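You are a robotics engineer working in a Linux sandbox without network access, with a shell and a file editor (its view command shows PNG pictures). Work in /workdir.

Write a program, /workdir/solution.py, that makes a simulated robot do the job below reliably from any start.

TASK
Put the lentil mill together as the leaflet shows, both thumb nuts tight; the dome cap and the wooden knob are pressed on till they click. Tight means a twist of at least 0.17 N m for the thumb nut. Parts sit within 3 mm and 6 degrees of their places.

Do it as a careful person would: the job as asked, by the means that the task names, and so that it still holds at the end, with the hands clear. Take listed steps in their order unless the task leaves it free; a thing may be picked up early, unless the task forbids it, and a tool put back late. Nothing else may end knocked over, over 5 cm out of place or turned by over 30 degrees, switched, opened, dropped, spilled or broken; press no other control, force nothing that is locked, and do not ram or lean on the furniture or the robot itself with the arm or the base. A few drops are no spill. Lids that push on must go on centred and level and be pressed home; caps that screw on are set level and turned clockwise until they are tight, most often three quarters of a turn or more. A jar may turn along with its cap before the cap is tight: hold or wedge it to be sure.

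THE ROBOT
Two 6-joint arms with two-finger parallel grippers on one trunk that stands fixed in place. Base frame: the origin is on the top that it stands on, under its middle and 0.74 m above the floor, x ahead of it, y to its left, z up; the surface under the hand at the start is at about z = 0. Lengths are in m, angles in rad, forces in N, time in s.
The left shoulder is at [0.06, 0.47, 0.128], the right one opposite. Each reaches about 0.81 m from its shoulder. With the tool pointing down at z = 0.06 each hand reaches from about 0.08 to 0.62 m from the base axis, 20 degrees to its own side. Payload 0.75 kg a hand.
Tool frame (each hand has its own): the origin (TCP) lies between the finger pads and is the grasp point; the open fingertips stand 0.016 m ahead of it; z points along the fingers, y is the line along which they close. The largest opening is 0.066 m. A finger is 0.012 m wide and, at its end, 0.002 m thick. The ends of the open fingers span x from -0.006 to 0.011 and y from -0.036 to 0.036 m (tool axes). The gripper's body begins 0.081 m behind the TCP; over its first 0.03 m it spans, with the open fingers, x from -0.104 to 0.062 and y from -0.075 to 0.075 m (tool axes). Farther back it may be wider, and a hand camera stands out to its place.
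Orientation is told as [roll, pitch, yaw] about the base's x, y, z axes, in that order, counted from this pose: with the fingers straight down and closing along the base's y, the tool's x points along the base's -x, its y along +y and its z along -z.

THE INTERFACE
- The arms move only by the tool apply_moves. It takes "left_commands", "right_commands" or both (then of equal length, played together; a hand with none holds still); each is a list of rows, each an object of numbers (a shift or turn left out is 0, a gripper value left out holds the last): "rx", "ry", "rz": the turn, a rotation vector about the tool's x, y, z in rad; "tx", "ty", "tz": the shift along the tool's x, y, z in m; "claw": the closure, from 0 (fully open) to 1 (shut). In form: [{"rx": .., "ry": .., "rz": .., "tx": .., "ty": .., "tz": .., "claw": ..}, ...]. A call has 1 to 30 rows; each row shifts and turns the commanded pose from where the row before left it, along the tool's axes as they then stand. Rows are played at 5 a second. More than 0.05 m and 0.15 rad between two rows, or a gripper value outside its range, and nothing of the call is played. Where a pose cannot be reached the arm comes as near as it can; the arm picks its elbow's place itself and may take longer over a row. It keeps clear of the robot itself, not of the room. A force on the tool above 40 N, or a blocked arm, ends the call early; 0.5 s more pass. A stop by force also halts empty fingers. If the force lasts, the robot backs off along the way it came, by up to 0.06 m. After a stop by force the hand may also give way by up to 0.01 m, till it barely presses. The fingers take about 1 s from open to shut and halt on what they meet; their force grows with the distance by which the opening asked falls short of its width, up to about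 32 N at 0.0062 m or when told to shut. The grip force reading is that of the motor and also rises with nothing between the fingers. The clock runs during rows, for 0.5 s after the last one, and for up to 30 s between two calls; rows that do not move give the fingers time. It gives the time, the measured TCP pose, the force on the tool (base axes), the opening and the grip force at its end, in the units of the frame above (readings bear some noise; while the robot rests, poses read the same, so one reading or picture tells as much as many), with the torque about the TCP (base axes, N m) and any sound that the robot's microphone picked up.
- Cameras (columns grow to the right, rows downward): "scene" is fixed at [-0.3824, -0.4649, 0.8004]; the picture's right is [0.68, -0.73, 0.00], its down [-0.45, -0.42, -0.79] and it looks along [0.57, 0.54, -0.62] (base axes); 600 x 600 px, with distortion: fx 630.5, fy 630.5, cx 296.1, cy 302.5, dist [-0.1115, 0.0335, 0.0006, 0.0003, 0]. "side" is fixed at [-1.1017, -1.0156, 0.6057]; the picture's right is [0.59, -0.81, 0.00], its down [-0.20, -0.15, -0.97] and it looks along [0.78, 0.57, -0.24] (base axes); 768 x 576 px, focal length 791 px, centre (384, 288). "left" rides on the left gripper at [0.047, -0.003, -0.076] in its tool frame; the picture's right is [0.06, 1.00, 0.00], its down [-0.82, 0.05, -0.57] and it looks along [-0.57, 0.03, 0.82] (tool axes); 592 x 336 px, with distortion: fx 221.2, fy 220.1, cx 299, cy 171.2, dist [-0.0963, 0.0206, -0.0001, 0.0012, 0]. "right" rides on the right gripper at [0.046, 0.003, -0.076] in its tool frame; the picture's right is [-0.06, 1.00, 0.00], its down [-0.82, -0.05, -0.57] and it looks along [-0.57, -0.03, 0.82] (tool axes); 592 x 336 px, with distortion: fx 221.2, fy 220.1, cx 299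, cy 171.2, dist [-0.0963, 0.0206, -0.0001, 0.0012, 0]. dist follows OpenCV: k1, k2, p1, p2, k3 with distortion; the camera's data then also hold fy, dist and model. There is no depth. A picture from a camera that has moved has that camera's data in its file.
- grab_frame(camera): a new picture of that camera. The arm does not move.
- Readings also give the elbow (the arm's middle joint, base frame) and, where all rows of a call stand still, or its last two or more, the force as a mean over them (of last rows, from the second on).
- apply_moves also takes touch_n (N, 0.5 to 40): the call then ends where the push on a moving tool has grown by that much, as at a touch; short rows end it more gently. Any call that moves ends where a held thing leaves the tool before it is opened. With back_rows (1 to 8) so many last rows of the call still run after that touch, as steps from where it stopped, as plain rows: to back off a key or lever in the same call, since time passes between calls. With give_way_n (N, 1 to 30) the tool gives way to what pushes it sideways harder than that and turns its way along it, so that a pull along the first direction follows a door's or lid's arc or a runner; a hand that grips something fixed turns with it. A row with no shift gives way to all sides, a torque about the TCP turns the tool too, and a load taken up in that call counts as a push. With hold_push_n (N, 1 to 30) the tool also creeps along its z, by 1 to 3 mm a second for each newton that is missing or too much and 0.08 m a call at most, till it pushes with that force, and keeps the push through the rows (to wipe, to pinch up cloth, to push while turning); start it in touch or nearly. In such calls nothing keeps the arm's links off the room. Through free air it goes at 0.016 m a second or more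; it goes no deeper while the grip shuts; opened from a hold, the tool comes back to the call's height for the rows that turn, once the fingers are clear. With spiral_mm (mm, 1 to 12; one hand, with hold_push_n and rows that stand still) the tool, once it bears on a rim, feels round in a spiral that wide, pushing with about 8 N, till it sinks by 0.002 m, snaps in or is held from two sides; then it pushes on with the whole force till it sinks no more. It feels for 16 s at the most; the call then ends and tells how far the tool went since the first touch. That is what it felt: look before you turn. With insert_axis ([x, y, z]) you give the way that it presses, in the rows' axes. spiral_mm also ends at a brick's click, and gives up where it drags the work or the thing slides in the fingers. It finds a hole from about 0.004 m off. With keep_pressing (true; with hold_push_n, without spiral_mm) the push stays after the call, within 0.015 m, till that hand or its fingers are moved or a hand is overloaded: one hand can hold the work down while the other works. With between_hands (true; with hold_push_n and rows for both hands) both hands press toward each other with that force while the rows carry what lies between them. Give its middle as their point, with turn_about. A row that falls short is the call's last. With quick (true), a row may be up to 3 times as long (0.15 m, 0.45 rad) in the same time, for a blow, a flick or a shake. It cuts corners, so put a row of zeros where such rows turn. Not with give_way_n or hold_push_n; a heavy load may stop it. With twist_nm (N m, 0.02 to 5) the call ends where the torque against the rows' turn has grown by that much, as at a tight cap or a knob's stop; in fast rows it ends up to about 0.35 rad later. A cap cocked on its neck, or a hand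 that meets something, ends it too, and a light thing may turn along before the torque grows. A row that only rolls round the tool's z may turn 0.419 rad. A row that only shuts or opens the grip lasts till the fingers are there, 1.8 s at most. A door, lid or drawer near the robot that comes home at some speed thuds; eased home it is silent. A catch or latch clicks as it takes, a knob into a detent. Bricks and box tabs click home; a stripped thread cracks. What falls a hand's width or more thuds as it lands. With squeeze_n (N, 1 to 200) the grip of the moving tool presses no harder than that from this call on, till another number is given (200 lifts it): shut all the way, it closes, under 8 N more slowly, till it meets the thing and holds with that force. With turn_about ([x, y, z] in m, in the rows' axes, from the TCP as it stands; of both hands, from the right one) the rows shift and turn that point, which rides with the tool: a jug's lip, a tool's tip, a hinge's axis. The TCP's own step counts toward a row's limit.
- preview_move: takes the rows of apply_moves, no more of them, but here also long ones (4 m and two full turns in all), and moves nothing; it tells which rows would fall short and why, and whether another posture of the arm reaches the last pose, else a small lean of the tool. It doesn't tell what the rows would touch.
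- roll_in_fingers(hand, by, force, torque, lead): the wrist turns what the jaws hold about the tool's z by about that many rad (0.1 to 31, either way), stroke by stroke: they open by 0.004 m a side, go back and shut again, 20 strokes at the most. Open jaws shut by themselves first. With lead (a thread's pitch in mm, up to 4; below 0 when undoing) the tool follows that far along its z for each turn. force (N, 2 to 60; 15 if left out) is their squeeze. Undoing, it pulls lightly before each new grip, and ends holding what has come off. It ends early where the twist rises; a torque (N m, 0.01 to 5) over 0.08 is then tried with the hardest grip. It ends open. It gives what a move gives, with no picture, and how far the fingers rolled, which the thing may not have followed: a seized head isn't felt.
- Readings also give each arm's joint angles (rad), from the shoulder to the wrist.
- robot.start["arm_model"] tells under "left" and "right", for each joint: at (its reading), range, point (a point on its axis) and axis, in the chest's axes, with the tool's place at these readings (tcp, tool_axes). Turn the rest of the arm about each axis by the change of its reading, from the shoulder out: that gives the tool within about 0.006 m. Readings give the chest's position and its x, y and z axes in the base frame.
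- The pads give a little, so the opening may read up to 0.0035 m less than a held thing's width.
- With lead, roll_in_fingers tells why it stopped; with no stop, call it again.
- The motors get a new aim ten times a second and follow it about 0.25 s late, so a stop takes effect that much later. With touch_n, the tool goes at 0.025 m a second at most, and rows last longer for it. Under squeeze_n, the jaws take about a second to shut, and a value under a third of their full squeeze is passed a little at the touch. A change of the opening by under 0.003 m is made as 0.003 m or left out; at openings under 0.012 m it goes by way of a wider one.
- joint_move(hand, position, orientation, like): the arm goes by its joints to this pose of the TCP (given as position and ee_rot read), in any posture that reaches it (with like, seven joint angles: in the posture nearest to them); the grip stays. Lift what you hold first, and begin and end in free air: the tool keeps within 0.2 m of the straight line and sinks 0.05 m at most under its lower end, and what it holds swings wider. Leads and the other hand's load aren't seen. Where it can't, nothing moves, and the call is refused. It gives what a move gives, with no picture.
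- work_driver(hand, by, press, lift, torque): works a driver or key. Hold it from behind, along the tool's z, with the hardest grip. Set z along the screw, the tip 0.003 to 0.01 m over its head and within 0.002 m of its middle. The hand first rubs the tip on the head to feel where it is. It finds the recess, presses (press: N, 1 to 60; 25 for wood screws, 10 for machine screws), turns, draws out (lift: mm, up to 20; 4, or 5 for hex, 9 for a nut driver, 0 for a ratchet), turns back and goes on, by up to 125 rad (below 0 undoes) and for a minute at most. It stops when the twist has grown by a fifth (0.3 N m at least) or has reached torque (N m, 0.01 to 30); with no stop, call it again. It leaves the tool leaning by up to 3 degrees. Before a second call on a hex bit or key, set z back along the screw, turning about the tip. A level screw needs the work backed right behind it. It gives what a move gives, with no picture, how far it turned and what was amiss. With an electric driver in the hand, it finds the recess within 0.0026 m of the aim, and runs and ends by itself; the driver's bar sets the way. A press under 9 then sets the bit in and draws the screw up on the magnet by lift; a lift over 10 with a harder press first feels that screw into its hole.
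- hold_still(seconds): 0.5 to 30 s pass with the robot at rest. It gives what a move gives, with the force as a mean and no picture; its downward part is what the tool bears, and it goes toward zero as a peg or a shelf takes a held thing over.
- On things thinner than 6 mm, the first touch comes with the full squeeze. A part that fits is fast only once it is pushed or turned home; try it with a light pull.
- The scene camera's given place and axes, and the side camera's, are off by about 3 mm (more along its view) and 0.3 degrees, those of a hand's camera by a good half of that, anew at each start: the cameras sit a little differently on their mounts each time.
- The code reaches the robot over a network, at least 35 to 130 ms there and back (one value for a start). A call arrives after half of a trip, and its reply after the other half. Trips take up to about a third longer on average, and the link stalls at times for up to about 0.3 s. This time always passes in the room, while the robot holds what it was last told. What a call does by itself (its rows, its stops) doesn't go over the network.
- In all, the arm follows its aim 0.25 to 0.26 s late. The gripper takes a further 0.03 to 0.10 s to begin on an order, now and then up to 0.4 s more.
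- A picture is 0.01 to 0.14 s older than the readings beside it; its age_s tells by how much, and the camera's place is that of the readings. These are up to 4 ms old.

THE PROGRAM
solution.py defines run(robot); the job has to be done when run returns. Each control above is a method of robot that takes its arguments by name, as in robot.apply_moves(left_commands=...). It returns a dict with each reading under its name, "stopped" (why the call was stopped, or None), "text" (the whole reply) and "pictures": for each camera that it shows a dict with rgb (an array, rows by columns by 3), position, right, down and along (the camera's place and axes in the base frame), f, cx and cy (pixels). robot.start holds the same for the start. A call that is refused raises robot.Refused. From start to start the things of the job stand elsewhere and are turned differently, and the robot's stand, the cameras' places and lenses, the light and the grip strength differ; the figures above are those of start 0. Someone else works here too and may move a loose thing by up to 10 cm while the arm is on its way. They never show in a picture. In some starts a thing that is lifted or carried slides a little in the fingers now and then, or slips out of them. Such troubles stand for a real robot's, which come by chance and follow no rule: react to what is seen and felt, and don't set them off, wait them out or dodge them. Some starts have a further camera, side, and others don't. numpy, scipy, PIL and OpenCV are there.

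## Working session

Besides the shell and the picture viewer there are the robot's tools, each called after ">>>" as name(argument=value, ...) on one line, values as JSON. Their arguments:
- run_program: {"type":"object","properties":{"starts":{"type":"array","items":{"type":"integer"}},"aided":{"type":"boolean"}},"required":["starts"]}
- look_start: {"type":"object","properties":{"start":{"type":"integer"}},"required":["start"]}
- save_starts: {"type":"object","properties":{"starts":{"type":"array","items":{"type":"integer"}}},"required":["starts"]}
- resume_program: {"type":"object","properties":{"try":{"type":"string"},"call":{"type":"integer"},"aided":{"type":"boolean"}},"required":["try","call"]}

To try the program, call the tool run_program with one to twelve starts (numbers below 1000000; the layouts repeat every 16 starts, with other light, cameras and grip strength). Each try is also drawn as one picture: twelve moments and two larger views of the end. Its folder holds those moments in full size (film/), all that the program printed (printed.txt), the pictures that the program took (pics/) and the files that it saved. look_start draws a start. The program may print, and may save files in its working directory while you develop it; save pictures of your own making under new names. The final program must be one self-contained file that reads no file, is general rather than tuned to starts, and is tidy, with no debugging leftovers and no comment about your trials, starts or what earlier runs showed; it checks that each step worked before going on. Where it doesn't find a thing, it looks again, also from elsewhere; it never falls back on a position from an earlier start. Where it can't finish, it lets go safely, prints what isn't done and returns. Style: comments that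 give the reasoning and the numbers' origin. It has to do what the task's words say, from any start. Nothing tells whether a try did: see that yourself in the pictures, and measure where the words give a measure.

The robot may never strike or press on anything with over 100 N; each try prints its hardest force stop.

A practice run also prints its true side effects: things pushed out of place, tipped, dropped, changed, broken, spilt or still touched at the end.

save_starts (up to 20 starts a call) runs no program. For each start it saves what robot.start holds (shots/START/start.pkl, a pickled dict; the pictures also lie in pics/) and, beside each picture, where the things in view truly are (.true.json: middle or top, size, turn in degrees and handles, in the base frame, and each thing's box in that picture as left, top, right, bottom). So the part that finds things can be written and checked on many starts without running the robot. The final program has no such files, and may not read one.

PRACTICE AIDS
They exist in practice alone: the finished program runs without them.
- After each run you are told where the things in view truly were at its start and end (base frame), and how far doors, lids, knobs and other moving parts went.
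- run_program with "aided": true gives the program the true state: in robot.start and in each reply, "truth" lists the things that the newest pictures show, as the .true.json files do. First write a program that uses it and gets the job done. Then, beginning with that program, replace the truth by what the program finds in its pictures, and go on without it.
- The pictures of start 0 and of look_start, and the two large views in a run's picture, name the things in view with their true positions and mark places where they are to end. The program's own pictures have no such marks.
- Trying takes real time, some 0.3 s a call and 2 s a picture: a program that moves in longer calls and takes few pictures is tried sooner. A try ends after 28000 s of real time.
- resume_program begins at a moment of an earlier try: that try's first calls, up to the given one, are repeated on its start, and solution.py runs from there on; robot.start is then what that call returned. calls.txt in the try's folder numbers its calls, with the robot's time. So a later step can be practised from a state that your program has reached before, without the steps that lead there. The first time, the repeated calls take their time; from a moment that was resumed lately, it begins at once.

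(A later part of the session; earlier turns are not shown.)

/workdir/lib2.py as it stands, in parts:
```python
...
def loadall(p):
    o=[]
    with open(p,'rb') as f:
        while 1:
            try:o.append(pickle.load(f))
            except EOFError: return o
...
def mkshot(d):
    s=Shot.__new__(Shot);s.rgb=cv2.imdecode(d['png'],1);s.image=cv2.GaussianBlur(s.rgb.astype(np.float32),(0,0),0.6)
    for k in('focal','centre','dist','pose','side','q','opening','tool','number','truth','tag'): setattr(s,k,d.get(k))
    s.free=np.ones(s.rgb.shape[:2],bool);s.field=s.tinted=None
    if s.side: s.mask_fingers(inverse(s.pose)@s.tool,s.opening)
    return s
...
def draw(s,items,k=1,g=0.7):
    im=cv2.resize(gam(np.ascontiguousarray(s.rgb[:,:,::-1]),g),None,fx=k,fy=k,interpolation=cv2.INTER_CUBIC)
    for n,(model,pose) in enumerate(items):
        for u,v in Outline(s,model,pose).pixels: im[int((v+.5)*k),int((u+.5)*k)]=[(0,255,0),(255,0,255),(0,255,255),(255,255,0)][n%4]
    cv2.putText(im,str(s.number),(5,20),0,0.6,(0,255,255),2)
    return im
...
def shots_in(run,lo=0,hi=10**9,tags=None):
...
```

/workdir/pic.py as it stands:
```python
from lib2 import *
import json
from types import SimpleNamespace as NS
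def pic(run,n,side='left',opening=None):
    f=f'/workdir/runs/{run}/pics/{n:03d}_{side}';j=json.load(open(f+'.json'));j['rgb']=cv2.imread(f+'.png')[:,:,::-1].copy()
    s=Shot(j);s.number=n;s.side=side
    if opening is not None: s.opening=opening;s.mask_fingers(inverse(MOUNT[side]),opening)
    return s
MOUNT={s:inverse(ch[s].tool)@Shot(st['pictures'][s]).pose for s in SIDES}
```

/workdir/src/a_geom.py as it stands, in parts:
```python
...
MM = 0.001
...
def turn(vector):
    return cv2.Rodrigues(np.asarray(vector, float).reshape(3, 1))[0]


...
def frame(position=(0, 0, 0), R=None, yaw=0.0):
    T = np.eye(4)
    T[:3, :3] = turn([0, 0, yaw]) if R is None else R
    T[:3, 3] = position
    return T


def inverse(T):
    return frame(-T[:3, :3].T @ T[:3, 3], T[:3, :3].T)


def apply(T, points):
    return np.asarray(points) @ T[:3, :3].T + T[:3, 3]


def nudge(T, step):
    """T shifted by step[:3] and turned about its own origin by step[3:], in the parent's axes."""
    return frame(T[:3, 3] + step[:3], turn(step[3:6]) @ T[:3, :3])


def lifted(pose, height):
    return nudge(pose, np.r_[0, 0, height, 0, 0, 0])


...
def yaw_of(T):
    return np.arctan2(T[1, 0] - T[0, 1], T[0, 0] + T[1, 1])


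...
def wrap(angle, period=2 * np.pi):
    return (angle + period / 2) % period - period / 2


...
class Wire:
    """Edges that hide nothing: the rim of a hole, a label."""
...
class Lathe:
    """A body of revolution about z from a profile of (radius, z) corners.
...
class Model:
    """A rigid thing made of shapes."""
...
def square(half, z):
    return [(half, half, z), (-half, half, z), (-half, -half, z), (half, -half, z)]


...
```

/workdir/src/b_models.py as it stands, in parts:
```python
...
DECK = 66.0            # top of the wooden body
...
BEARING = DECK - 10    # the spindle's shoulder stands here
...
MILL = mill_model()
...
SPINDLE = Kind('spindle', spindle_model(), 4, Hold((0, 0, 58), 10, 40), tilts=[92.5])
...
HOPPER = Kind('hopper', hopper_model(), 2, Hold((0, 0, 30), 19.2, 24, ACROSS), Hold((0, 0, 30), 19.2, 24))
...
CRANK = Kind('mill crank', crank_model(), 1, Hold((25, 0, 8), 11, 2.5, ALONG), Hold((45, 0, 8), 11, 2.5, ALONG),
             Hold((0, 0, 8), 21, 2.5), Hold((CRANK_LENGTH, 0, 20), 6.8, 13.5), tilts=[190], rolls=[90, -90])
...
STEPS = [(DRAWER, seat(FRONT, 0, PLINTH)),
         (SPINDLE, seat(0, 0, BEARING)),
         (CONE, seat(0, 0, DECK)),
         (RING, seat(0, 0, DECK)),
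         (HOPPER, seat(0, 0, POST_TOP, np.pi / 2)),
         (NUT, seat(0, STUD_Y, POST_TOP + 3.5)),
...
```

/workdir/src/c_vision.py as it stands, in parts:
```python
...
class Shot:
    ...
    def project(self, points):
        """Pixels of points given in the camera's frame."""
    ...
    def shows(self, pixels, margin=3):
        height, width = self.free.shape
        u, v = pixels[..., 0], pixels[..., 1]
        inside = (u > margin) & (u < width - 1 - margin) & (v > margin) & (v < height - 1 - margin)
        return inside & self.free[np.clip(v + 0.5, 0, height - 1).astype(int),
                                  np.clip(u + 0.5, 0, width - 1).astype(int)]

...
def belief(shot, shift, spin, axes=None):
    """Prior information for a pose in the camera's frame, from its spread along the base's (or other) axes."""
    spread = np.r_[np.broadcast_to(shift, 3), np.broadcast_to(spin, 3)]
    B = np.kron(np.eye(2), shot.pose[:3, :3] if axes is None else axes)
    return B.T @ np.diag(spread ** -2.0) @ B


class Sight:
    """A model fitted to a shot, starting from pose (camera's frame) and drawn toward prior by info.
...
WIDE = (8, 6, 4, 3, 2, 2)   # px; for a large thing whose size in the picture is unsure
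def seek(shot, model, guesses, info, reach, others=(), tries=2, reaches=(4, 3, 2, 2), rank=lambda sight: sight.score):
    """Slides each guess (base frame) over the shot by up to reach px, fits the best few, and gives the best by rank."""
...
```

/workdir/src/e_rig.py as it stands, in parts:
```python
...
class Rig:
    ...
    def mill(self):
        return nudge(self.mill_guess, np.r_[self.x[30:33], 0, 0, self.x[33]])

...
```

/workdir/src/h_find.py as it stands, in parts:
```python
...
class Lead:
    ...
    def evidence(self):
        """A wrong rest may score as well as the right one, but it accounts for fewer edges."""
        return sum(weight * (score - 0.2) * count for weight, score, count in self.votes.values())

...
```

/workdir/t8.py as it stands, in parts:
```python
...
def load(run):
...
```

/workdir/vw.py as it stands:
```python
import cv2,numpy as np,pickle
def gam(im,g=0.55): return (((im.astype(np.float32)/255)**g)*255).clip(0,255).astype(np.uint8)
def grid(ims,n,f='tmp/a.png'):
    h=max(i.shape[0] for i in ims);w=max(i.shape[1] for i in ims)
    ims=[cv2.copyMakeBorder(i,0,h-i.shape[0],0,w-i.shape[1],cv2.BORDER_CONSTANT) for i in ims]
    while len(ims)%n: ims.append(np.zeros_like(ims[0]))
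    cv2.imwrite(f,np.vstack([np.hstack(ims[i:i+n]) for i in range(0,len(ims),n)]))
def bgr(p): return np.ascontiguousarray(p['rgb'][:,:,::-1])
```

View /workdir/tmp/a.png

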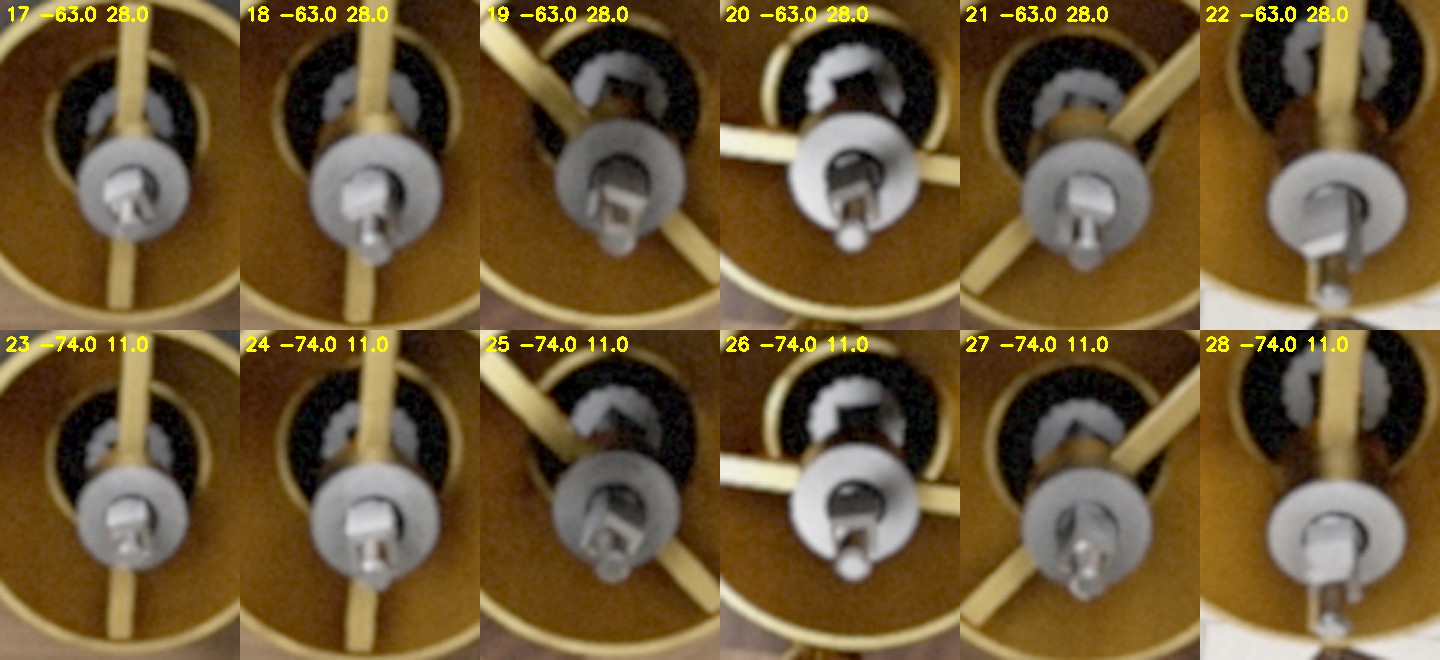

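```bash
cd /workdir && export PYTHONPATH=/workdir:$PYTHONPATH OPENBLAS_NUM_THREADS=1 && cat > tmp/s2.py <<'EOF'
from lib2 import *
S=shots_in('035_start123',tags=('spin',))
rg=pickle.load(open('runs/035_start123/rig.pkl','rb'));mill=nudge(rg['mill_guess'],np.r_[rg['x'][30:33],0,0,rg['x'][33]])
z=DECK-BEARING
CONED=Model(*SPINDLE.model.shapes,Lathe([(0,z),(14,z),(14,z+10),(10.2,z+20),(0,z+20)],rims=[1,3]),Wire(square(5.2,z+20),pitch=1))
SQ=Model(*SPINDLE.model.shapes[2:],Wire(square(5.2,z+20),pitch=0.7))
place=mill@STEPS[1][1]
T=np.radians(np.arange(-45,45,3.0));ims=[];tot={}
for n,s in S.items():
    t=[x for x in s.truth if x['name']=='spindle'][0]['yaw'];t=(t+45)%90-45
    others=[(k.model,inverse(s.pose)@mill@se) for k,se in STEPS[3:8]]+[(MILL,inverse(s.pose)@mill)]
    info=belief(s,(0.0008,0.0008,0.0005),(0.01,0.01,0.02))
    out=[]
    for M in (CONED,SQ):
        sights=[Sight(s,M,inverse(s.pose)@place@frame(yaw=a),info,others=others,reaches=(3,2,2)) for a in T]
        ev=np.array([x.evidence() for x in sights]);b=sights[ev.argmax()]
        out.append('%4.0f %.2f %d ev %.1f-%.1f'%(np.degrees(wrap(yaw_of(inverse(place)@b.place),np.pi/2))-t,b.score,b.count,ev.max(),np.median(ev)))
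        tot.setdefault(((n-17)//6,M is SQ),[]).append(ev)
    print(n,t,' | '.join(out))
    u,v=s.project(apply(inverse(s.pose),np.array([0.345,0.07,0.125]))).astype(int)
    if n<23: ims.append(np.ascontiguousarray(draw(s,[(SQ,b.pose)],5,0.6)[(v-45)*5:(v+50)*5,(u-25)*5:(u+25)*5]))
for k,v in tot.items(): print(k,np.degrees(T[np.sum(v,0).argmax()]))
grid(ims,6)
EOF
python3 tmp/s2.py
```

```text
17 27.0    0 0.40 210 ev 22.0-4.0 |    0 0.45 142 ev 21.2-2.4
18 27.0    0 0.34 208 ev 9.0--2.1 |   -3 0.38 146 ev 11.8--1.8
19 27.0   -0 0.39 211 ev 18.4-3.1 |   -3 0.43 162 ev 20.9-0.4
20 27.0    3 0.47 221 ev 36.8-14.9 |    3 0.55 164 ev 41.8-10.4
21 27.0    2 0.46 214 ev 34.6-3.1 |    2 0.53 159 ev 36.7-0.5
22 27.0   -0 0.42 233 ev 29.1-11.3 |    0 0.45 172 ev 26.4-3.8
23 16.0   -4 0.40 219 ev 21.5-6.8 |   -4 0.46 153 ev 25.1-10.5
24 16.0   -1 0.38 212 ev 17.3-8.5 |   -1 0.44 151 ev 20.7-11.2
25 16.0   -1 0.42 209 ev 26.1-9.6 |   -1 0.47 160 ev 27.6-3.4
26 16.0    2 0.40 224 ev 23.0-15.4 |   -4 0.50 165 ev 32.2-14.2
27 16.0   -1 0.42 212 ev 25.7-6.6 |   -1 0.52 159 ev 34.3-3.5
28 16.0   -1 0.44 236 ev 32.3-8.6 |   -1 0.47 177 ev 29.2-3.2
29 20.0    4 0.36 211 ev 13.3-1.9 |   -2 0.41 148 ev 16.2-7.3
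30 20.0    7 0.36 210 ev 13.0-1.7 |   -5 0.44 147 ev 20.1-3.3
31 20.0   -5 0.44 211 ev 30.0-15.7 |   -5 0.48 160 ev 29.5-12.6
32 20.0    1 0.43 225 ev 30.2-13.3 |    1 0.54 163 ev 39.2-13.3
33 20.0    1 0.48 209 ev 36.6-8.9 |   -2 0.54 162 ev 38.8-5.6
34 20.0    1 0.43 233 ev 31.0-9.9 |    1 0.44 174 ev 25.1-6.6
35 22.0    2 0.39 212 ev 18.3-5.6 |    2 0.43 143 ev 18.5-4.5
36 22.0   -4 0.39 214 ev 20.1-3.1 |   -4 0.45 150 ev 22.6-6.4
37 22.0   -7 0.38 209 ev 16.5-5.4 |   -4 0.42 158 ev 18.5--1.6
38 22.0   -1 0.44 225 ev 32.5-17.0 |   -1 0.54 165 ev 39.4-15.6
39 22.0   -1 0.45 208 ev 32.0-11.7 |   -4 0.52 159 ev 35.5-8.2
40 22.0   -1 0.46 231 ev 36.7-11.4 |   -1 0.47 171 ev 29.3-5.0
(0, False) 27.0
(0, True) 27.0
(1, False) 14.999999999999998
(1, True) 14.999999999999998
(2, False) 21.0
(2, True) 18.0
(3, False) 21.0
(3, True) 21.0
```

View /workdir/tmp/a.png

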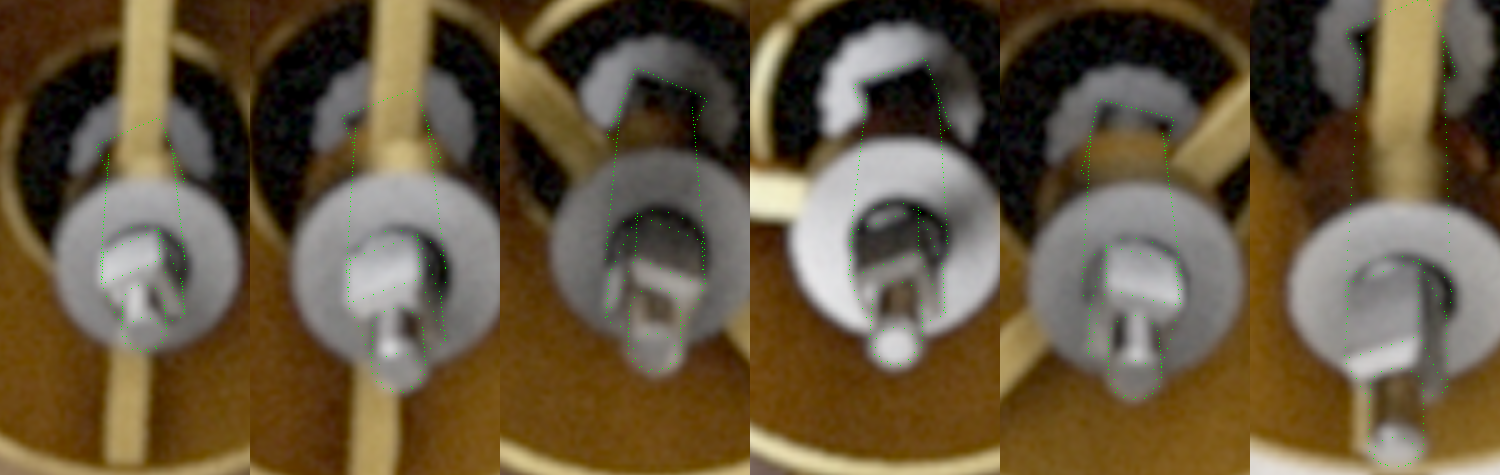

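```bash
cd /workdir && export PYTHONPATH=/workdir:$PYTHONPATH OPENBLAS_NUM_THREADS=1 && cat > tmp/s3.py <<'EOF'
from pic import *
s=pic('033_start123',596,opening=0.021);mill=frame((0.345,0.07,0))
ALL=Model(*MILL.shapes)
oth=lambda m:[(k.model,inverse(s.pose)@m@se) for k,se in STEPS[3:8]]
h=seek(s,HOPPER.model,[mill@STEPS[4][1]],belief(s,0.01,0.06),25,(),1,WIDE);print(h.score,h.place[:3,3])
m=h.place@inverse(STEPS[4][1]);place=m@STEPS[8][1]
import time;t0=time.time()
G=[lifted(place,l*MM)@frame(R=turn((0,b,0))@turn((r,0,0))) for l in (7,11,15) for b in np.arange(0.2,0.8,0.08) for r in np.arange(-0.6,0.61,0.15)]
x=seek(s,CRANK.model,G,belief(s,0.002,0.08),6,oth(m),8,rank=Sight.evidence)
rel=inverse(place)@x.place;print(time.time()-t0,x.score,x.count,rel[:3,3]*1e3,Rotation.from_matrix(rel[:3,:3]).as_euler('xyz'))
cv2.imwrite('tmp/a.png',draw(s,[(CRANK.model,x.pose)],5,0.6)[50:950,1200:1800])
EOF
python3 tmp/s3.py
```

```text
0.5056847233284711 [0.346 0.071 0.083]
1.1917543411254883 0.43449640884286195 298 [-1.572  0.616 14.361] [-0.327  0.699 -0.041]
```

View /workdir/tmp/a.png

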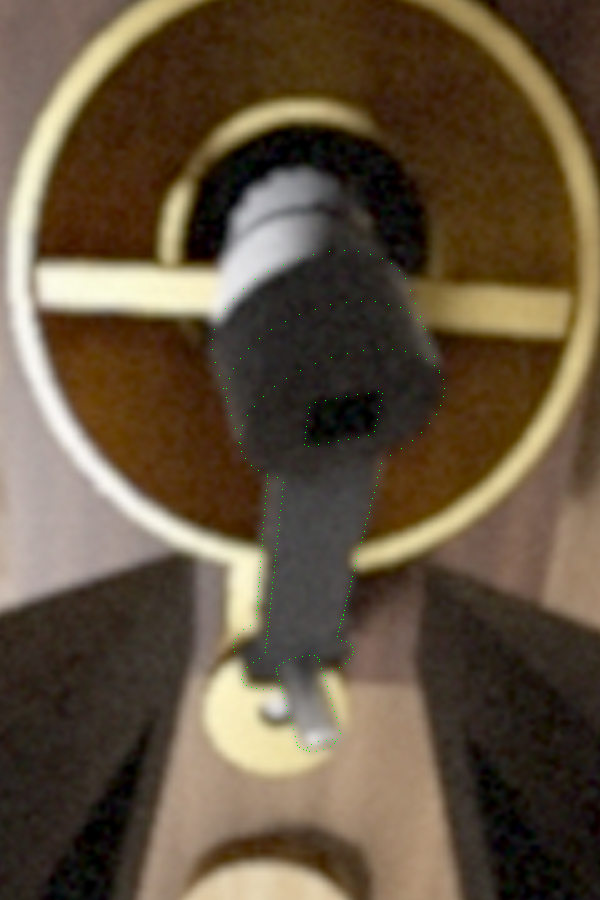

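```bash
cd /workdir && for d in runs/02[3-9]_* runs/03[0-2]_*; do [ -f $d/dev.txt ] && grep -H -B2 "DROPPED" $d/dev.txt | grep "DROPPED\|TROUBLE" | sed -E 's/runs.//; s/.dev.txt.//; s/stopped in //; s/the held thing left the tool/LEFT/; s/\x27//g; s/assemble:[0-9]+, advance:[0-9]+, //; s/:[0-9]+//g' | awk '/TROUBLE/{t=$0; sub(/.*TROUBLE/,"",t); next} {print substr($0,1,75), substr(t,1,75)}'; done | tr -s ' '; ls -d runs/02[3-9]_* runs/03[0-2]_* | wc -l
```

```text
023_start47 DROPPED mill crank [ 407.8 -196. 202.3] row 6 (right hand): LEFT; the commanded pose is now the measured one [adva
023_start54 DROPPED cone burr [ 293.6 -204.9 32.2] row 5 (right hand): LEFT; the commanded pose is now the measured one [adva
023_start54 DROPPED thumb nut [205.1 9.8 27.9] row 5 (left hand): LEFT; the commanded pose is now the measured one [advan
027_start58 DROPPED mill crank [ 208.2 -181.1 34.3] row 6 (right hand): LEFT; the commanded pose is now the measured one [adva
027_start63 DROPPED mill crank [276.2 75.8 148.8] row 5 (left hand): LEFT; the commanded pose is now the measured one [advan
027_start67 DROPPED flour drawer [232.6 206.4 143.3] row 5 (left hand): LEFT; the commanded pose is now the measured one [advan
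027_start67 DROPPED cone burr [193.2 58.6 29.5] row 5 (left hand): LEFT; the commanded pose is now the measured one [advan
028_start69 DROPPED ring burr [98. 23.1 28.1] row 6 (left hand): LEFT; the commanded pose is now the measured one [advan
028_start70 DROPPED mill crank [207.8 57.1 28.7] row 5 (left hand): LEFT; the commanded pose is now the measured one [advan
028_start72 DROPPED ring burr [443. 179.8 26.7] row 6 (left hand): LEFT; the commanded pose is now the measured one [advan
028_start74 DROPPED flour drawer [159.7 112.2 34.2] row 6 (left hand): LEFT; the commanded pose is now the measured one [advan
028_start74 DROPPED thumb nut [223.3 43. 34.9] row 22 (right hand): LEFT; the commanded pose is now the measured one [adv
028_start78 DROPPED cone burr [331.5 66. 186.6] row 7 (left hand): LEFT; the commanded pose is now the measured one [advan
028_start79 DROPPED flour drawer [204. 69.2 24.6] row 5 (left hand): LEFT; the commanded pose is now the measured one [advan
029_start42 DROPPED ring burr [164.5 -29. 74. ] row 5 (right hand): LEFT; the commanded pose is now the measured one [adva
029_start43 DROPPED spindle [ 433.5 -168.7 163.2] 
030_start85 DROPPED hopper [335.3 379.5 31.1] row 6 (left hand): LEFT; the commanded pose is now the measured one [advan
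030_start85 DROPPED mill crank [252. -52.9 35. ] row 11 (right hand): LEFT; the commanded pose is now the measured one [adv
030_start91 DROPPED ring burr [183.4 58.7 31.9] row 8 (right hand): LEFT; the commanded pose is now the measured one [adva
030_start91 DROPPED hopper [415.9 245.6 117.4] row 6 (left hand): LEFT; the commanded pose is now the measured one [advan
030_start91 DROPPED thumb nut [228.2 152. 30.2] row 5 (left hand): LEFT; the commanded pose is now the measured one [advan
031_start94 DROPPED thumb nut [336.9 276.2 35.4] row 5 (left hand): LEFT; the commanded pose is now the measured one [advan
031_start97 DROPPED cone burr [219.1 39.8 32.1] row 6 (left hand): LEFT; the commanded pose is now the measured one [advan
032_start106 DROPPED ring burr [176.8 77.4 35.4] row 6 (right hand): LEFT; the commanded pose is now the measured one [adva
032_start115 DROPPED hopper [414.6 326.5 196.9] row 6 (left hand): LEFT; the commanded pose is now the measured one [advan
032_start116 DROPPED cone burr [142.2 53.6 28. ] row 5 (left hand): LEFT; the commanded pose is now the measured one [advan
79
```

```bash
cd /workdir && for r in 023_start47 027_start63 027_start67 028_start78 029_start42 029_start43 030_start91 032_start115; do echo "== $r: $(tail -1 runs/$r/printed.txt | cut -c1-80)"; grep -A14 DROPPED runs/$r/dev.txt | grep "DROPPED\|^found" | cut -c1-130; done; cat tail_drop.py dt.py | cut -c1-170
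```

```text
== 023_start47: Not fitted: wooden knob
   DROPPED mill crank [ 407.8 -196.   202.3]
found 3 crank(357,-216)0.58/2.0 cap(545,-195)0.70/0.4 knob(311,-149)0.66/1.7
== 027_start63: Not fitted: mill crank, dome cap, wooden knob
   DROPPED mill crank [276.2  75.8 148.8]
== 027_start67: The mill is put together.
   DROPPED flour drawer [232.6 206.4 143.3]
found 4 ring(333,-257)0.70/0.4 hopper(411,328)0.70/0.4 spindle(291,-86)0.69/1.0 crank(167,196)0.61/0.6 drawer(192,241)0.59/1.9 con
   DROPPED cone burr [193.2  58.6  29.5]
found 3 ring(333,-257)0.70/0.4 hopper(411,328)0.70/0.4 crank(167,196)0.63/0.6 nut(464,134)0.70/0.4 nut(451,206)0.70/0.4 collar(472
== 028_start78: Not fitted: cone burr, ring burr, hopper, thumb nut, thumb nut, spacer collar, m
   DROPPED cone burr [331.5  66.  186.6]
found 3 ring(219,22)0.70/0.4 hopper(239,433)0.70/0.4 crank(554,-154)0.70/0.4 collar(299,-39)0.76/1.5 nut(420,387)0.70/0.4 nut(334,
== 029_start42: 
   DROPPED ring burr [164.5 -29.   74. ]
found 3 drawer(156,148)0.70/0.4 hopper(315,395)0.70/0.4 crank(209,-182)0.70/0.6 spindle(363,-120)0.65/0.7 ring(232,-33)0.58/1.9 nu
== 029_start43: 
   DROPPED spindle [ 433.5 -168.7  163.2]
found 6 drawer(396,190)0.70/0.4 ring(169,-124)0.70/0.4 hopper(402,390)0.70/0.4 crank(246,-264)0.59/1.0 spindle(347,-206)0.45/1.9^9
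== 030_start91: Not fitted: mill crank, dome cap, wooden knob
   DROPPED ring burr [183.4  58.7  31.9]
found 3 hopper(403,389)0.70/0.4 crank(247,-267)0.70/0.4 ring(192,49)0.65/2.0 nut(229,150)0.73/0.6 nut(269,-87)0.70/0.4 cap(399,-24
   DROPPED hopper [415.9 245.6 117.4]
found 3 crank(247,-267)0.70/0.4 hopper(431,325)0.69/1.7 nut(229,150)0.70/0.4 nut(269,-87)0.70/0.4 collar(239,1)0.70/0.4 cap(399,-2
   DROPPED thumb nut [228.2 152.   30.2]
found 3 crank(247,-267)0.70/0.4 nut(269,-87)0.70/0.4 cap(399,-242)0.70/0.4 knob(422,-172)0.70/0.4 collar(239,1)0.69/0.6 nut(227,14
== 032_start115: The mill is put together.
   DROPPED hopper [414.6 326.5 196.9]
found 3 crank(166,196)0.70/0.4 hopper(418,320)0.60/1.9 nut(464,134)0.70/0.4 collar(473,-196)0.70/0.4 cap(395,-72)0.70/0.4 knob(243
def truth_of(job,arm,part,near):
    shot=arm.look();c=[x for x in shot.truth or [] if x['name']==part.kind.name]
    if not c: return None
    t=min(c,key=lambda x:np.linalg.norm(np.array(x['centre'])-near));return [round(v*1e3) for v in t['centre']],t['tilt']
def drive(job,part,done,limit):
    troubled=False
    for n in range(1,limit):
        if not troubled and done(): return n
        log_round(job,part,n,troubled)
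        try:
            if troubled: job.take_stock()
            troubled=False
            if not done(): job.advance(part)
        except (Trouble,job.robot.Refused) as t:
            log('TROUBLE',str(t)[:200],[f'{f.name}:{f.lineno}' for f in traceback.extract_tb(t.__traceback__)][1:]);troubled=True
            if isinstance(t,NotFound): return 0
    return 0
def run(robot):
    rng=np.random.default_rng(int(robot.start['pictures']['scene']['rgb'].sum())+SALT)
    job=Job(Counted(robot));job.prepare();job.search(job.first_shots);job.first_shots=()
    job.hemmed_in=lambda p:False;job.in_lane=lambda p:False
    kinds=[TESTED[i] for i in rng.permutation(len(TESTED))][:COUNT]
    for kind in kinds:
      part=job.part(kind)
      try:
        for _ in range(4):
            if job.those('missing'): job.search(())
            ups=[turn((0,0,t))[0] for t in 2*half_turn(4)]
            if kind is CRANK: ups=[ups[0],ups[2]] if rng.uniform()<0.3 else [ups[1],ups[3]]
            plan=Planner(job,part).to_table(part.place,ups,job.spots(part)[:8])
            if plan is NO_PLAN: plan=Planner(job,part).shift()
            try:
                if plan is not NO_PLAN and job.take(part,plan): break
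            except Trouble as t: log('setup',t);job.take_stock()
        arm=plan.arm
        if not arm or arm.held is not part: log('RESULT',kind.name,'no setup');continue
        tool=lifted(plan.place,rng.uniform(0.04,0.08))@plan.grip
        sign=np.sign(tool[2,0]) or 1
        for extra in(rng.uniform(0,0.45),0.0):
            t2=tool@frame(R=turn((0,sign*extra,0)))
            if job.strain(arm,t2,0.06,job.clutter(),0.0)<3: break
        job.travel(arm,t2);arm.fingers(min(0.066,plan.hold.width+0.025));arm.fingers(min(0.066,plan.hold.width+0.025))
        part.place=arm.pose@arm.grip;arm.held=None;part.lose();log('TEST',kind.name,part.place[:3,3]*1e3);t0=arm.reply['time']
        job.rise_clear(arm)
        n=drive(job,part,lambda:part.state=='held',16)
        log('RESULT',kind.name,'rounds',n,'time',max(a.reply['time'] for a in job.arms)-t0,n and truth_of(job,job.left,part,job.left.pose[:3,3]))
        if n: job.put_aside(job.left);part.tumbled=False;part.state='loose'
        else: job.take_stock();job.parts.remove(part) if kind is not SPINDLE else setattr(part,'state','gone')
      except (Trouble,robot.Refused) as t:
        log('RESULT',kind.name,'ERROR',str(t)[:100])
        if 'cap' in str(t) and 'DEV' in str(t): break
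        job.take_stock()
    job.withdraw()
TESTED=[SPINDLE,CONE,RING,NUT,COLLAR,CRANK,CAP,KNOB];COUNT=5;SALT=0
import sys,re,glob
for f in sorted(glob.glob(sys.argv[1]+'/dev.txt')):
    print('==',f.split('/')[1]);buf=[];kind=None
    for l in open(f):
        l=l.rstrip()
        if l.startswith('TEST'): kind=l[5:l.index('[')].strip();buf=[];short=kind.split()[0 if kind in('cone burr','ring burr') else -1]
        elif l.startswith('RESULT'): print(l[7:110]);print('     ',' '.join(buf)[:int(sys.argv[2]) if len(sys.argv)>2 else 600]);buf=[];kind=None
        elif kind:
            if l.startswith('found'): buf+=['F%s:'%l.split()[1]+','.join(re.findall(short+r'(\(\S+)',l))]
            elif l.startswith('TROUBLE'): buf+=['!'+l[8:45].split('[')[0].strip()+'!']
            elif l.startswith('  shift'): buf+=['S'+('' if kind in l else '-'+l.split()[2])+re.search('left|right',l).group()[0].upper()]
            elif 'DROPPED' in l: buf+=['DROP']
            elif re.search(r'#\d+ loose',l) and 'T[' in l and not(buf and buf[-1][0]=='T'): buf+=['T'+l.split()[-1]]
```

```bash
cd /workdir && sed -n '116,460p' src/h_find.py | grep -v "# DEV" | grep -v '^$'
```

```text
        if len(steps) > 2:
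            self.leaflet = upright(nudge(self.leaflet, np.median(steps, axis=0)), 0.0)
    def off_leaflet(self, points):
        """Which of points lie before or beside the leaflet, whose edges and drawings would pass for parts."""
        if self.leaflet is None:
            return np.ones(len(points), bool)
        x, y, _ = apply(inverse(self.leaflet), points).T
        return (x < -0.008) | (np.abs(y) > LEAFLET_SIZE[1] * MM + 0.005)
    def table(self):
        """Cells of the table where a part may lie."""
        cells = lattice((0.02, 0.58), self.rig.mill[1, 3] + np.array([-0.38, 0.46]), 0.01, 0.02)
        fixed = [apply(self.rig.mill, MILL_CLOUD), POST[POST[:, 2] < 0.05]]
        keep = cKDTree(np.vstack(fixed)[:, :2]).query(cells[:, :2])[0] > 0.012
        for arm in self.arms:
            keep &= np.hypot(*(cells - arm.chain.shoulder).T[:2]) > 0.12
        return cells[keep & self.off_leaflet(cells)]
    def sharpness(self, shot, camera, points):
        """Pixels per mm with which the camera of shot shows points of the table from the pose camera."""
        seen = apply(inverse(camera), points)
        distance = np.linalg.norm(seen, axis=1)
        back = inverse(self.rig.mill)
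        clear = ~MILL_BOX.hides(apply(back, points), apply(back, camera[:3, 3]))
        pixels = shot.project(seen)
        for margin in ((12, 12), (-12, 12), (0, -12)):
            clear &= shot.shows(pixels + margin)
        return shot.focal[0] * MM / distance * np.sqrt((camera[2, 3] - points[:, 2]) / distance) * clear
    def outlooks(self, cells):
        """The poses from which a hand can look down on the table, and how sharply each shows each cell."""
        poses = []
        for arm in self.arms:
            for at in lattice((0.08, 0.5), (-0.36, 0.6), SURVEY_HEIGHT, 0.06):
                for yaw in np.arange(8) * np.pi / 4:
                    tool = frame(at, hand_axes(yaw))
                    q = arm.rough(tool)
                    if q is not None and abs(q[5]) < 2.6:
                        poses.append((arm, tool, q, self.sharpness(arm.blank, tool @ self.rig.mount(arm.side), cells)))
        return poses
    def tour(self, weights_of, shots=()):
        """Yields shots of the table, each from where it shows most of what has not been seen well.
        weights_of tells for cells how likely the things sought lie there.
        """
        cells = self.table()
        weights, poses, last = weights_of(cells), self.outlooks(cells), self.left
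        def worth(sharpness):
            """The chance that a part is made out: none at 0.5 px per mm, most often at 0.9."""
            return np.interp(sharpness, (0.5, 0.9), (0, 0.85))
        for shot in shots:
            weights = weights * (1 - worth(self.sharpness(shot, shot.pose, cells)))
        while poses:
            clutter = self.clutter()
            gains = [weights @ worth(sharp) / (1 + 0.1 * np.abs(q - arm.q).max() + 0.4 * (arm is not last))
                     for arm, _, q, sharp in poses]
            for index in np.argsort(gains)[::-1]:
                arm, tool, q, sharp = poses[index]
                if self.strain(arm, tool, FULL_OPENING, clutter, 0.0) < 0.5:
                    break
            else:
                return
            del poses[index]
            shot = self.look_from(arm, tool)
            if shot is not None:
                weights, last = weights * (1 - worth(sharp)), arm
                yield shot
def rings(z, *radii):
    shape = Lathe([(radius, z) for radius in radii], pitch=1)
    return shape.points, shape.tangents
def level_edges(kind, z, middle):
    """The edges of a part at height z, about the point middle on its x axis."""
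    points, tangents = kind.model.edges(9 * UP)
    level = (np.abs(points[:, 2] - z * MM) < 0.2 * MM) & (np.hypot(*tangents.T[:2]) > 0.9)
    return points[level] - (middle * MM, 0, 0), tangents[level]
def half_turn(count):
    return np.arange(count) * np.pi / count
def standing(yaws=(0.0,), middle=0.0, height=0.0):
    return [frame(height * MM * UP, yaw=yaw) @ frame((-middle * MM, 0, 0)) for yaw in yaws]
# The outline by which a part shows from above, the yaws at which to try it, and the poses that it may stand for.
Sign = namedtuple('Sign', 'kind outline yaws poses')
SIGNS = [Sign(DRAWER, level_edges(DRAWER, 32, 44), half_turn(36), standing(ALONG, 44)),
         Sign(CRANK, level_edges(CRANK, 11.5, 32), half_turn(36), standing(ALONG, 32)),
         Sign(SPINDLE, rings(BLOCK_TOP, 27), [0], standing(half_turn(4) / 2, height=BLOCK_TOP)),
         Sign(CONE, rings(20, 10.2, 5.6), [0], standing(half_turn(6) / 2)),
         Sign(RING, rings(19.9, 23.9, 18.9), [0], standing(half_turn(12))),
         Sign(HOPPER, rings(36, 36.1, 33.9, 9.6, 5.4), [0], standing(half_turn(36))),
         Sign(NUT, rings(15, 11.7, 3.1), [0], standing()),
         Sign(COLLAR, rings(9.8, 10.55, 5.15), [0], standing()),
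         Sign(CAP, rings(7, 8.5), [0], standing()),
         Sign(KNOB, rings(21, 13.4), [0], standing())]
LARGE = (DRAWER, SPINDLE, RING, HOPPER, CRANK)   # their details may pass for the small round parts
def shown_edges(kind, rest, eye):
    """The edge points and tangents that show from eye, of a part that lies at rest."""
    eye = apply(inverse(rest), eye)
    points, tangents = kind.model.edges(eye)
    keep = tangents.any(1) & ~kind.model.hides(points, eye)
    return apply(rest, points[keep]), tangents[keep] @ rest[:3, :3].T
def fallen_sign(kind, rest):
    """The sign of a part that lies at rest: all that shows of it from straight above."""
    points, tangents = shown_edges(kind, rest, 9 * UP)
    level = np.hypot(*tangents.T[:2]) > 0.5
    outline = points[level], unit(tangents[level] * (1, 1, 0))
    if abs(rest[2, 2]) > 0.99:
        return Sign(kind, outline, [0], [frame(yaw=yaw) @ rest for yaw in half_turn(12 if kind.fold else 1)])
    return Sign(kind, outline, 2 * half_turn(72 if kind in (SPINDLE, CRANK) else 18),
                [frame(yaw=yaw) @ rest for yaw in (0, np.pi)])
FALLEN_SIGNS = [fallen_sign(sign.kind, rest) for sign in SIGNS for rest in sign.kind.rests[1:]]
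# Dropped straight, the spindle stays standing on its journal.
FALLEN_SIGNS.append(Sign(SPINDLE, [edges[::2] for edges in shown_edges(SPINDLE, SPINDLE.rests[0], (-0.12, 0, 0.226))],
                         None, standing(half_turn(4) / 2, height=12)))
def in_block(kind, place):
    return kind is SPINDLE and stands(place) and kind.foot(place) > 0.0025
def footprint(cloud):
    """Points that fill what a part covers of the table."""
    middle = cloud[:, :2].mean(0)
    return np.vstack([middle + share * (cloud[:, :2] - middle) for share in (1, 0.8, 0.6, 0.4, 0.2)])
def shows_hole(shot, pose):
    """Whether the middle of the cap's underside is darker than the face around it; on the dome it is brighter."""
    middle, face = (shot.sample(shot.project(apply(pose, rings(0, r)[0]))[None]).mean() for r in (1.2, 5.8))
    return middle < 0.9 * face
class Lead:
    """A place where a part of some kind may lie. Each shot that shows it votes: a weight, a score, a count of edges."""
    def __init__(self, kind, place, sign=None, spot=None, peak=0.0):
        self.kind, self.place, self.sign, self.spot, self.peak = kind, place, sign, spot, peak
        self.votes = {}
    @property
    def middle(self):
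        return apply(self.place, self.kind.cloud.mean(0))
    @property
    def weight(self):
        return sum(weight for weight, _, _ in self.votes.values())
    @property
    def score(self):
        return sum(weight * score for weight, score, _ in self.votes.values()) / (self.weight + 1e-9)
    @property
    def evidence(self):
        """A wrong rest may score as well as the right one, but it accounts for fewer edges."""
        return sum(weight * (score - 0.2) * count for weight, score, count in self.votes.values())
    def looks(self, targets):
        """How many of targets, as those of the close looks, lie at this place."""
        return sum(np.linalg.norm(target - self.middle) < 0.025 for target in targets)
    def outdone(self, leads):
        return self.sign and any(other.kind is self.kind and np.linalg.norm(other.middle - self.middle) < 0.015
                                 and other.evidence > self.evidence for other in leads)
class Finder(Survey):
    def put(self, part, place):
        part.place, part.state = place, 'loose'
        part.tumbled |= not stands(place)
        if in_block(part.kind, place):
            self.block = place
    def sight_on_table(self, shot, kind, guesses, spread, reach):
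        """Fits a part that lies on the table, within reach px of one of guesses."""
        model = SPINDLE_IN_BLOCK if in_block(kind, guesses[0]) else kind.model
        # How a fallen part lies is known only roughly, and the height of its origin changes with that.
        tilt, height = (0.004, 0.0012) if abs(guesses[0][2, 2]) > 0.99 else (0.04, 0.0015)
        info, others = belief(shot, (spread, spread, height), (tilt, tilt, 0.2)), self.screens(shot)
        sight = seek(shot.by_tint() if kind is CAP else shot, model, guesses, info, reach, others, min(4, len(guesses)))
        if sight and sight.score > 0.2 and kind is SPINDLE and not stands(sight.place):
            # Its squares may lie any way up.
            rolled = [sight.place @ frame(yaw=t) for t in half_turn(6) / 2]
            sight = seek(shot, model, rolled, info, 1, others, 3) or sight
        if sight and kind is CAP and guesses[0][2, 2] < -0.9 and not shows_hole(shot, sight.pose):
            sight.score /= 2
        return sight
    def blockers(self):
        """Clouds of the things that hide the table."""
        clouds = [apply(self.rig.mill, MILL_CLOUD), POST] + [part.cloud for part in self.those('perched', 'fitted')]
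        foot = lattice((-0.1, 0.1), (-0.1, 0.1), (0, 0.07), 0.2)
        clouds += [arm.chain.shoulder * (1, 1, 0) + foot for arm in self.arms]
        if self.leaflet is not None:
            clouds.append(apply(self.leaflet, np.vstack([LEAFLET_CLOUD, LEAFLET_CLOUD * (1, 1, 0)])))
        return clouds
    def collect(self, shot, leads, kinds, fallen, known):
        """Adds a lead for each outline of one of kinds that stands out in a shot; those in fallen may lie anyhow."""
        y = self.rig.mill[1, 3]
        area = (0.0, y - 0.43), (0.64, y + WALL_Y)
        views = [TopView(picture, area, self.blockers()) for picture in (shot, shot.by_tint())]
        # Wood grain scores up to 0.3 on a long outline, and 0.44 on a small ring.
        tries = [(sign, views[sign.kind is CAP], 0.32 if sign.kind in (DRAWER, CRANK) else 0.42) for sign in SIGNS
                 if sign.kind in kinds]
        for kind in fallen:
            # A fallen part's outline changes with the line of sight: it only stands out with the known parts blanked.
            view = TopView(shot.by_tint() if kind is CAP else shot, area, self.blockers() + known)
            tries += [(sign, view, 0.2) for sign in FALLEN_SIGNS if sign.kind is kind]
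        for sign, view, least in tries:
            leans = sign.yaws is None
            peaks = view.leaning_peaks(*sign.outline, 4) if leans else view.peaks(*sign.outline, sign.yaws, 3)
            for peak, *spot, yaw in peaks:
                spot = np.r_[spot, 0]
                rivals = [lead.peak for lead in leads if lead.sign is sign and np.linalg.norm(lead.spot - spot) < 0.006]
                if peak > max([least] + rivals):
                    guesses = [frame(spot, yaw=yaw) @ pose for pose in sign.poses]
                    sight = self.sight_on_table(shot, sign.kind, guesses, 0.004, 4)
                    fair = sight and sight.score > 0.3
                    if fair and self.off_leaflet(apply(sight.place, sign.kind.cloud)).mean() > 0.8:
                        leads.append(Lead(sign.kind, sign.kind.grounded(sight.place, guesses[0]), sign, spot, peak))
    def rivals(self, shot, lead):
        """Leads for each way in which a small part may lie where lead has it: its outlines are much alike."""
        kind = lead.kind
        for rest in kind.rests if kind not in (DRAWER, SPINDLE, HOPPER, CRANK) else ():
            yaws = 2 * half_turn(18) if abs(rest[2, 2]) < 0.99 else half_turn(12 if kind.fold else 1)
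            guesses = [frame(lead.middle * (1, 1, 0), yaw=yaw) @ rest for yaw in yaws]
            sight = self.sight_on_table(shot, kind, guesses, 0.006, 10)
            if sight and sight.score > 0.3:
                yield Lead(kind, kind.grounded(sight.place, rest), True, lead.spot)
    def rate(self, lead, shots):
        """Lets the shots vote, each by its sharpness there and by the share of the part that it shows."""
        for shot in shots:
            if shot not in lead.votes:
                sharp = self.sharpness(shot, shot.pose, lead.middle[None] * (1, 1, 0.5))[0]
                sight = sharp > 0.55 and self.sight_on_table(shot, lead.kind, [lead.place], 0.004, 3)
                lead.votes[shot] = ((sharp - 0.5) * sight.share, sight.score, sight.count) if sight else (0.0, 0.0, 0)
                if sight and sight.score > 0.4 and lead.votes[shot] == max(lead.votes.values()):
                    lead.place = lead.kind.grounded(sight.place, lead.place)
    def choose(self, leads, parts, targets, lenience):
        """Gives each of parts the best lead of its kind that lies clear of better ones; returns those leads.
        A fallen part's lead may score less by lenience.
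        """
        chosen, taken = [], [apply(self.rig.mill, lattice((-0.06, 0.06), (-0.096, 0.096), 0, 0.002))[:, :2],
                             footprint(POST[POST[:, 2] < 0.03])]
        if self.block is not None and self.part(SPINDLE) not in parts:
            taken.append(footprint(apply(self.block, BLOCK_CLOUD)))
        for part in parts:
            part.state = 'missing'
        def merit(lead):
            """Its score, less what earlier tries to take the part from there tell against it."""
            misses = sum(lead.looks(part.misses) for part in parts if part.kind is lead.kind)
            return lead.score - 0.05 * misses + lenience * (not stands(lead.place))
        leads = [lead for lead in leads if merit(lead) > (0.4 if lead.kind in LARGE or lead.looks(targets) else 0.33)
                 and (lead.weight > (0.15 if lead.score > 0.65 else 0.3) or lead.looks(targets) < 2)]
        for lead in sorted(leads, key=lambda lead: -merit(lead) - 0.3 * (lead.kind in LARGE)):
            part = next((part for part in parts if part.kind is lead.kind and part.state == 'missing'), None)
            cloud = apply(lead.place, lead.kind.cloud)
            overlap = np.mean(cKDTree(np.vstack(taken)).query(footprint(cloud))[0] < 0.002)
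            if part and overlap < 0.2 and not lead.outdone(leads):
                self.put(part, lead.place)
                chosen.append(lead)
                taken.append(footprint(apply(self.block, BLOCK_CLOUD) if in_block(lead.kind, lead.place) else cloud))
        return chosen
    def close_look(self, target, earlier):
        """A shot of target from near, by whichever hand can get there, or None; each time from another side."""
        for pitch in (-0.4, 0.0):
            for arm in sorted(self.arms, key=lambda arm: np.linalg.norm(arm.chain.shoulder - target)):
                x, y, _ = target - arm.chain.shoulder
                for yaw in np.arctan2(y, x) + 1.9 * earlier + np.array([0, 0.5, -0.5, 1.1, -1.1, 2.4, -2.4]):
                    shot = self.view(arm, target, yaw, pitch, 0.15, on_table=True)
                    if shot is not None:
                        return shot
        return None
    def search(self, shots):
        """Finds the missing parts, most likely near where they last were; also notes others that have moved."""
        parts, shots, targets = self.those('missing', 'loose'), list(shots), []
        kinds, known = {part.kind for part in parts}, [part.cloud for part in self.those('loose')]
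        fallen = {part.kind for part in self.those('missing') if part.tumbled}
        lasts = [part.place[:2, 3] for part in self.those('missing') if part.place is not None]
        leads = [Lead(part.kind, part.place) for part in self.those('loose')]
        for lead in leads:
            lead.votes[None] = (0.4, 0.7, 0)   # as from one good shot
        for shot in shots:
            self.collect(shot, leads, kinds, fallen, known)
        def weights_of(cells):
            nearness = [np.exp(-(np.linalg.norm(cells[:, :2] - last, axis=1) / 0.09) ** 2) for last in lasts]
            return sum(nearness, np.full(len(cells), 0.01))
        def doubtful(lead):
            needed = 2 if lead.weight < 0.3 or lead.sign and lead.kind in fallen else lead.score < 0.5
            return lead.looks(targets) < needed
        tour = self.tour(weights_of, tuple(shots))
        for number in range(SEARCH_SHOTS):
            for lead in leads:
                self.rate(lead, shots)
            # Fallen parts score 0.3 to 0.55, and chance up to 0.35: the longer nothing better shows, the less will do.
            chosen = self.choose(leads, parts, targets, min(0.08, 0.005 * number))
            doubts = [lead for lead in chosen if doubtful(lead)]
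            if len(chosen) < len(parts):
                shot = next(tour, None)
            elif doubts:
                shot = self.close_look(doubts[0].middle, doubts[0].looks(targets))
                targets.append(doubts[0].middle)
                if shot is not None and doubts[0].kind in fallen:
                    leads += list(self.rivals(shot, doubts[0]))
            else:
                return
            if shot is not None:
                shots.append(shot)
                self.collect(shot, leads, kinds, fallen, known)
        for part in self.those('missing'):
            part.lose()
        if self.those('missing'):
```

```bash
cd /workdir && export PYTHONPATH=/workdir:$PYTHONPATH OPENBLAS_NUM_THREADS=1 && cat > tmp/d1.py <<'EOF'
from lib2 import *
ims=[]
for run,name in (('027_start63','mill crank'),('028_start78','cone burr')):
    D=loadall(f'runs/{run}/shots.pkl');best=[]
    for d in D[-60:]:
        t=[x for x in d['truth'] or [] if x['name']==name]
        if t and d['tag']=='tour':
            s=mkshot(d);P=apply(inverse(s.pose),np.array(t[0]['centre']));u,v=s.project(P)
            if 70<u<520 and 60<v<270 and s.shows(np.array([u,v])): best.append((np.linalg.norm(P),d['number'],t[0],s,u,v))
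    best.sort(key=lambda b:b[0]);print(run,best[0][2] if best else None)
    for _,n,t,s,u,v in best[:3]:
        u,v=int(u),int(v);im=gam(s.rgb[:,:,::-1],0.6)[v-60:v+60,u-70:u+70];ims.append(cv2.resize(im,None,fx=3,fy=3,interpolation=cv2.INTER_CUBIC))
grid(ims,3)
EOF
python3 tmp/d1.py; grep -A12 "DROPPED" runs/028_start78/dev.txt | cut -c1-150 | head -8; grep -c . runs/028_start78/dev.txt; tail -8 runs/028_start78/printed.txt
```

```text
027_start63 {'name': 'mill crank', 'centre': [0.263, 0.067, 0.013], 'size': [0.083, 0.021, 0.025], 'yaw': -95.0, 'tilt': 53, 'foot_top_z': [-0.006, 0.033]}
028_start78 {'name': 'cone burr', 'centre': [0.194, 0.126, 0.013], 'size': [0.029, 0.029, 0.02], 'yaw': -112.0, 'tilt': 110, 'foot_top_z': [-0.008, 0.035]}
   DROPPED cone burr [331.5  66.  186.6]
   search 0 ['cone burr'] []
   tour left [320.   0.] 11.974 20.507
   search 1 [] [('cone burr', 48, 19, -32)]
   search 2 [] [('cone burr', 63, 95, -28)]
   search 3 [] []
found 3 ring(219,22)0.70/0.4 hopper(239,433)0.70/0.4 crank(554,-154)0.70/0.4 collar(299,-39)0.76/1.5 nut(420,387)0.70/0.4 nut(334,279)0.70/0.4 cap(197
   CHECK cone burr loose 195
326
Mishap with the cone burr: stopped in row 7 (left hand): the held thing left the tool
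Mishap with the cone burr: a pose is out of reach
Mishap with the cone burr: the cone burr is not where it was
Mishap with the cone burr: no grip suits the cone burr
Mishap with the cone burr: no grip suits the cone burr
Mishap with the cone burr: no grip suits the cone burr
Giving up: too many mishaps with the cone burr
Not fitted: cone burr, ring burr, hopper, thumb nut, thumb nut, spacer collar, mill crank, dome cap, wooden knob
```

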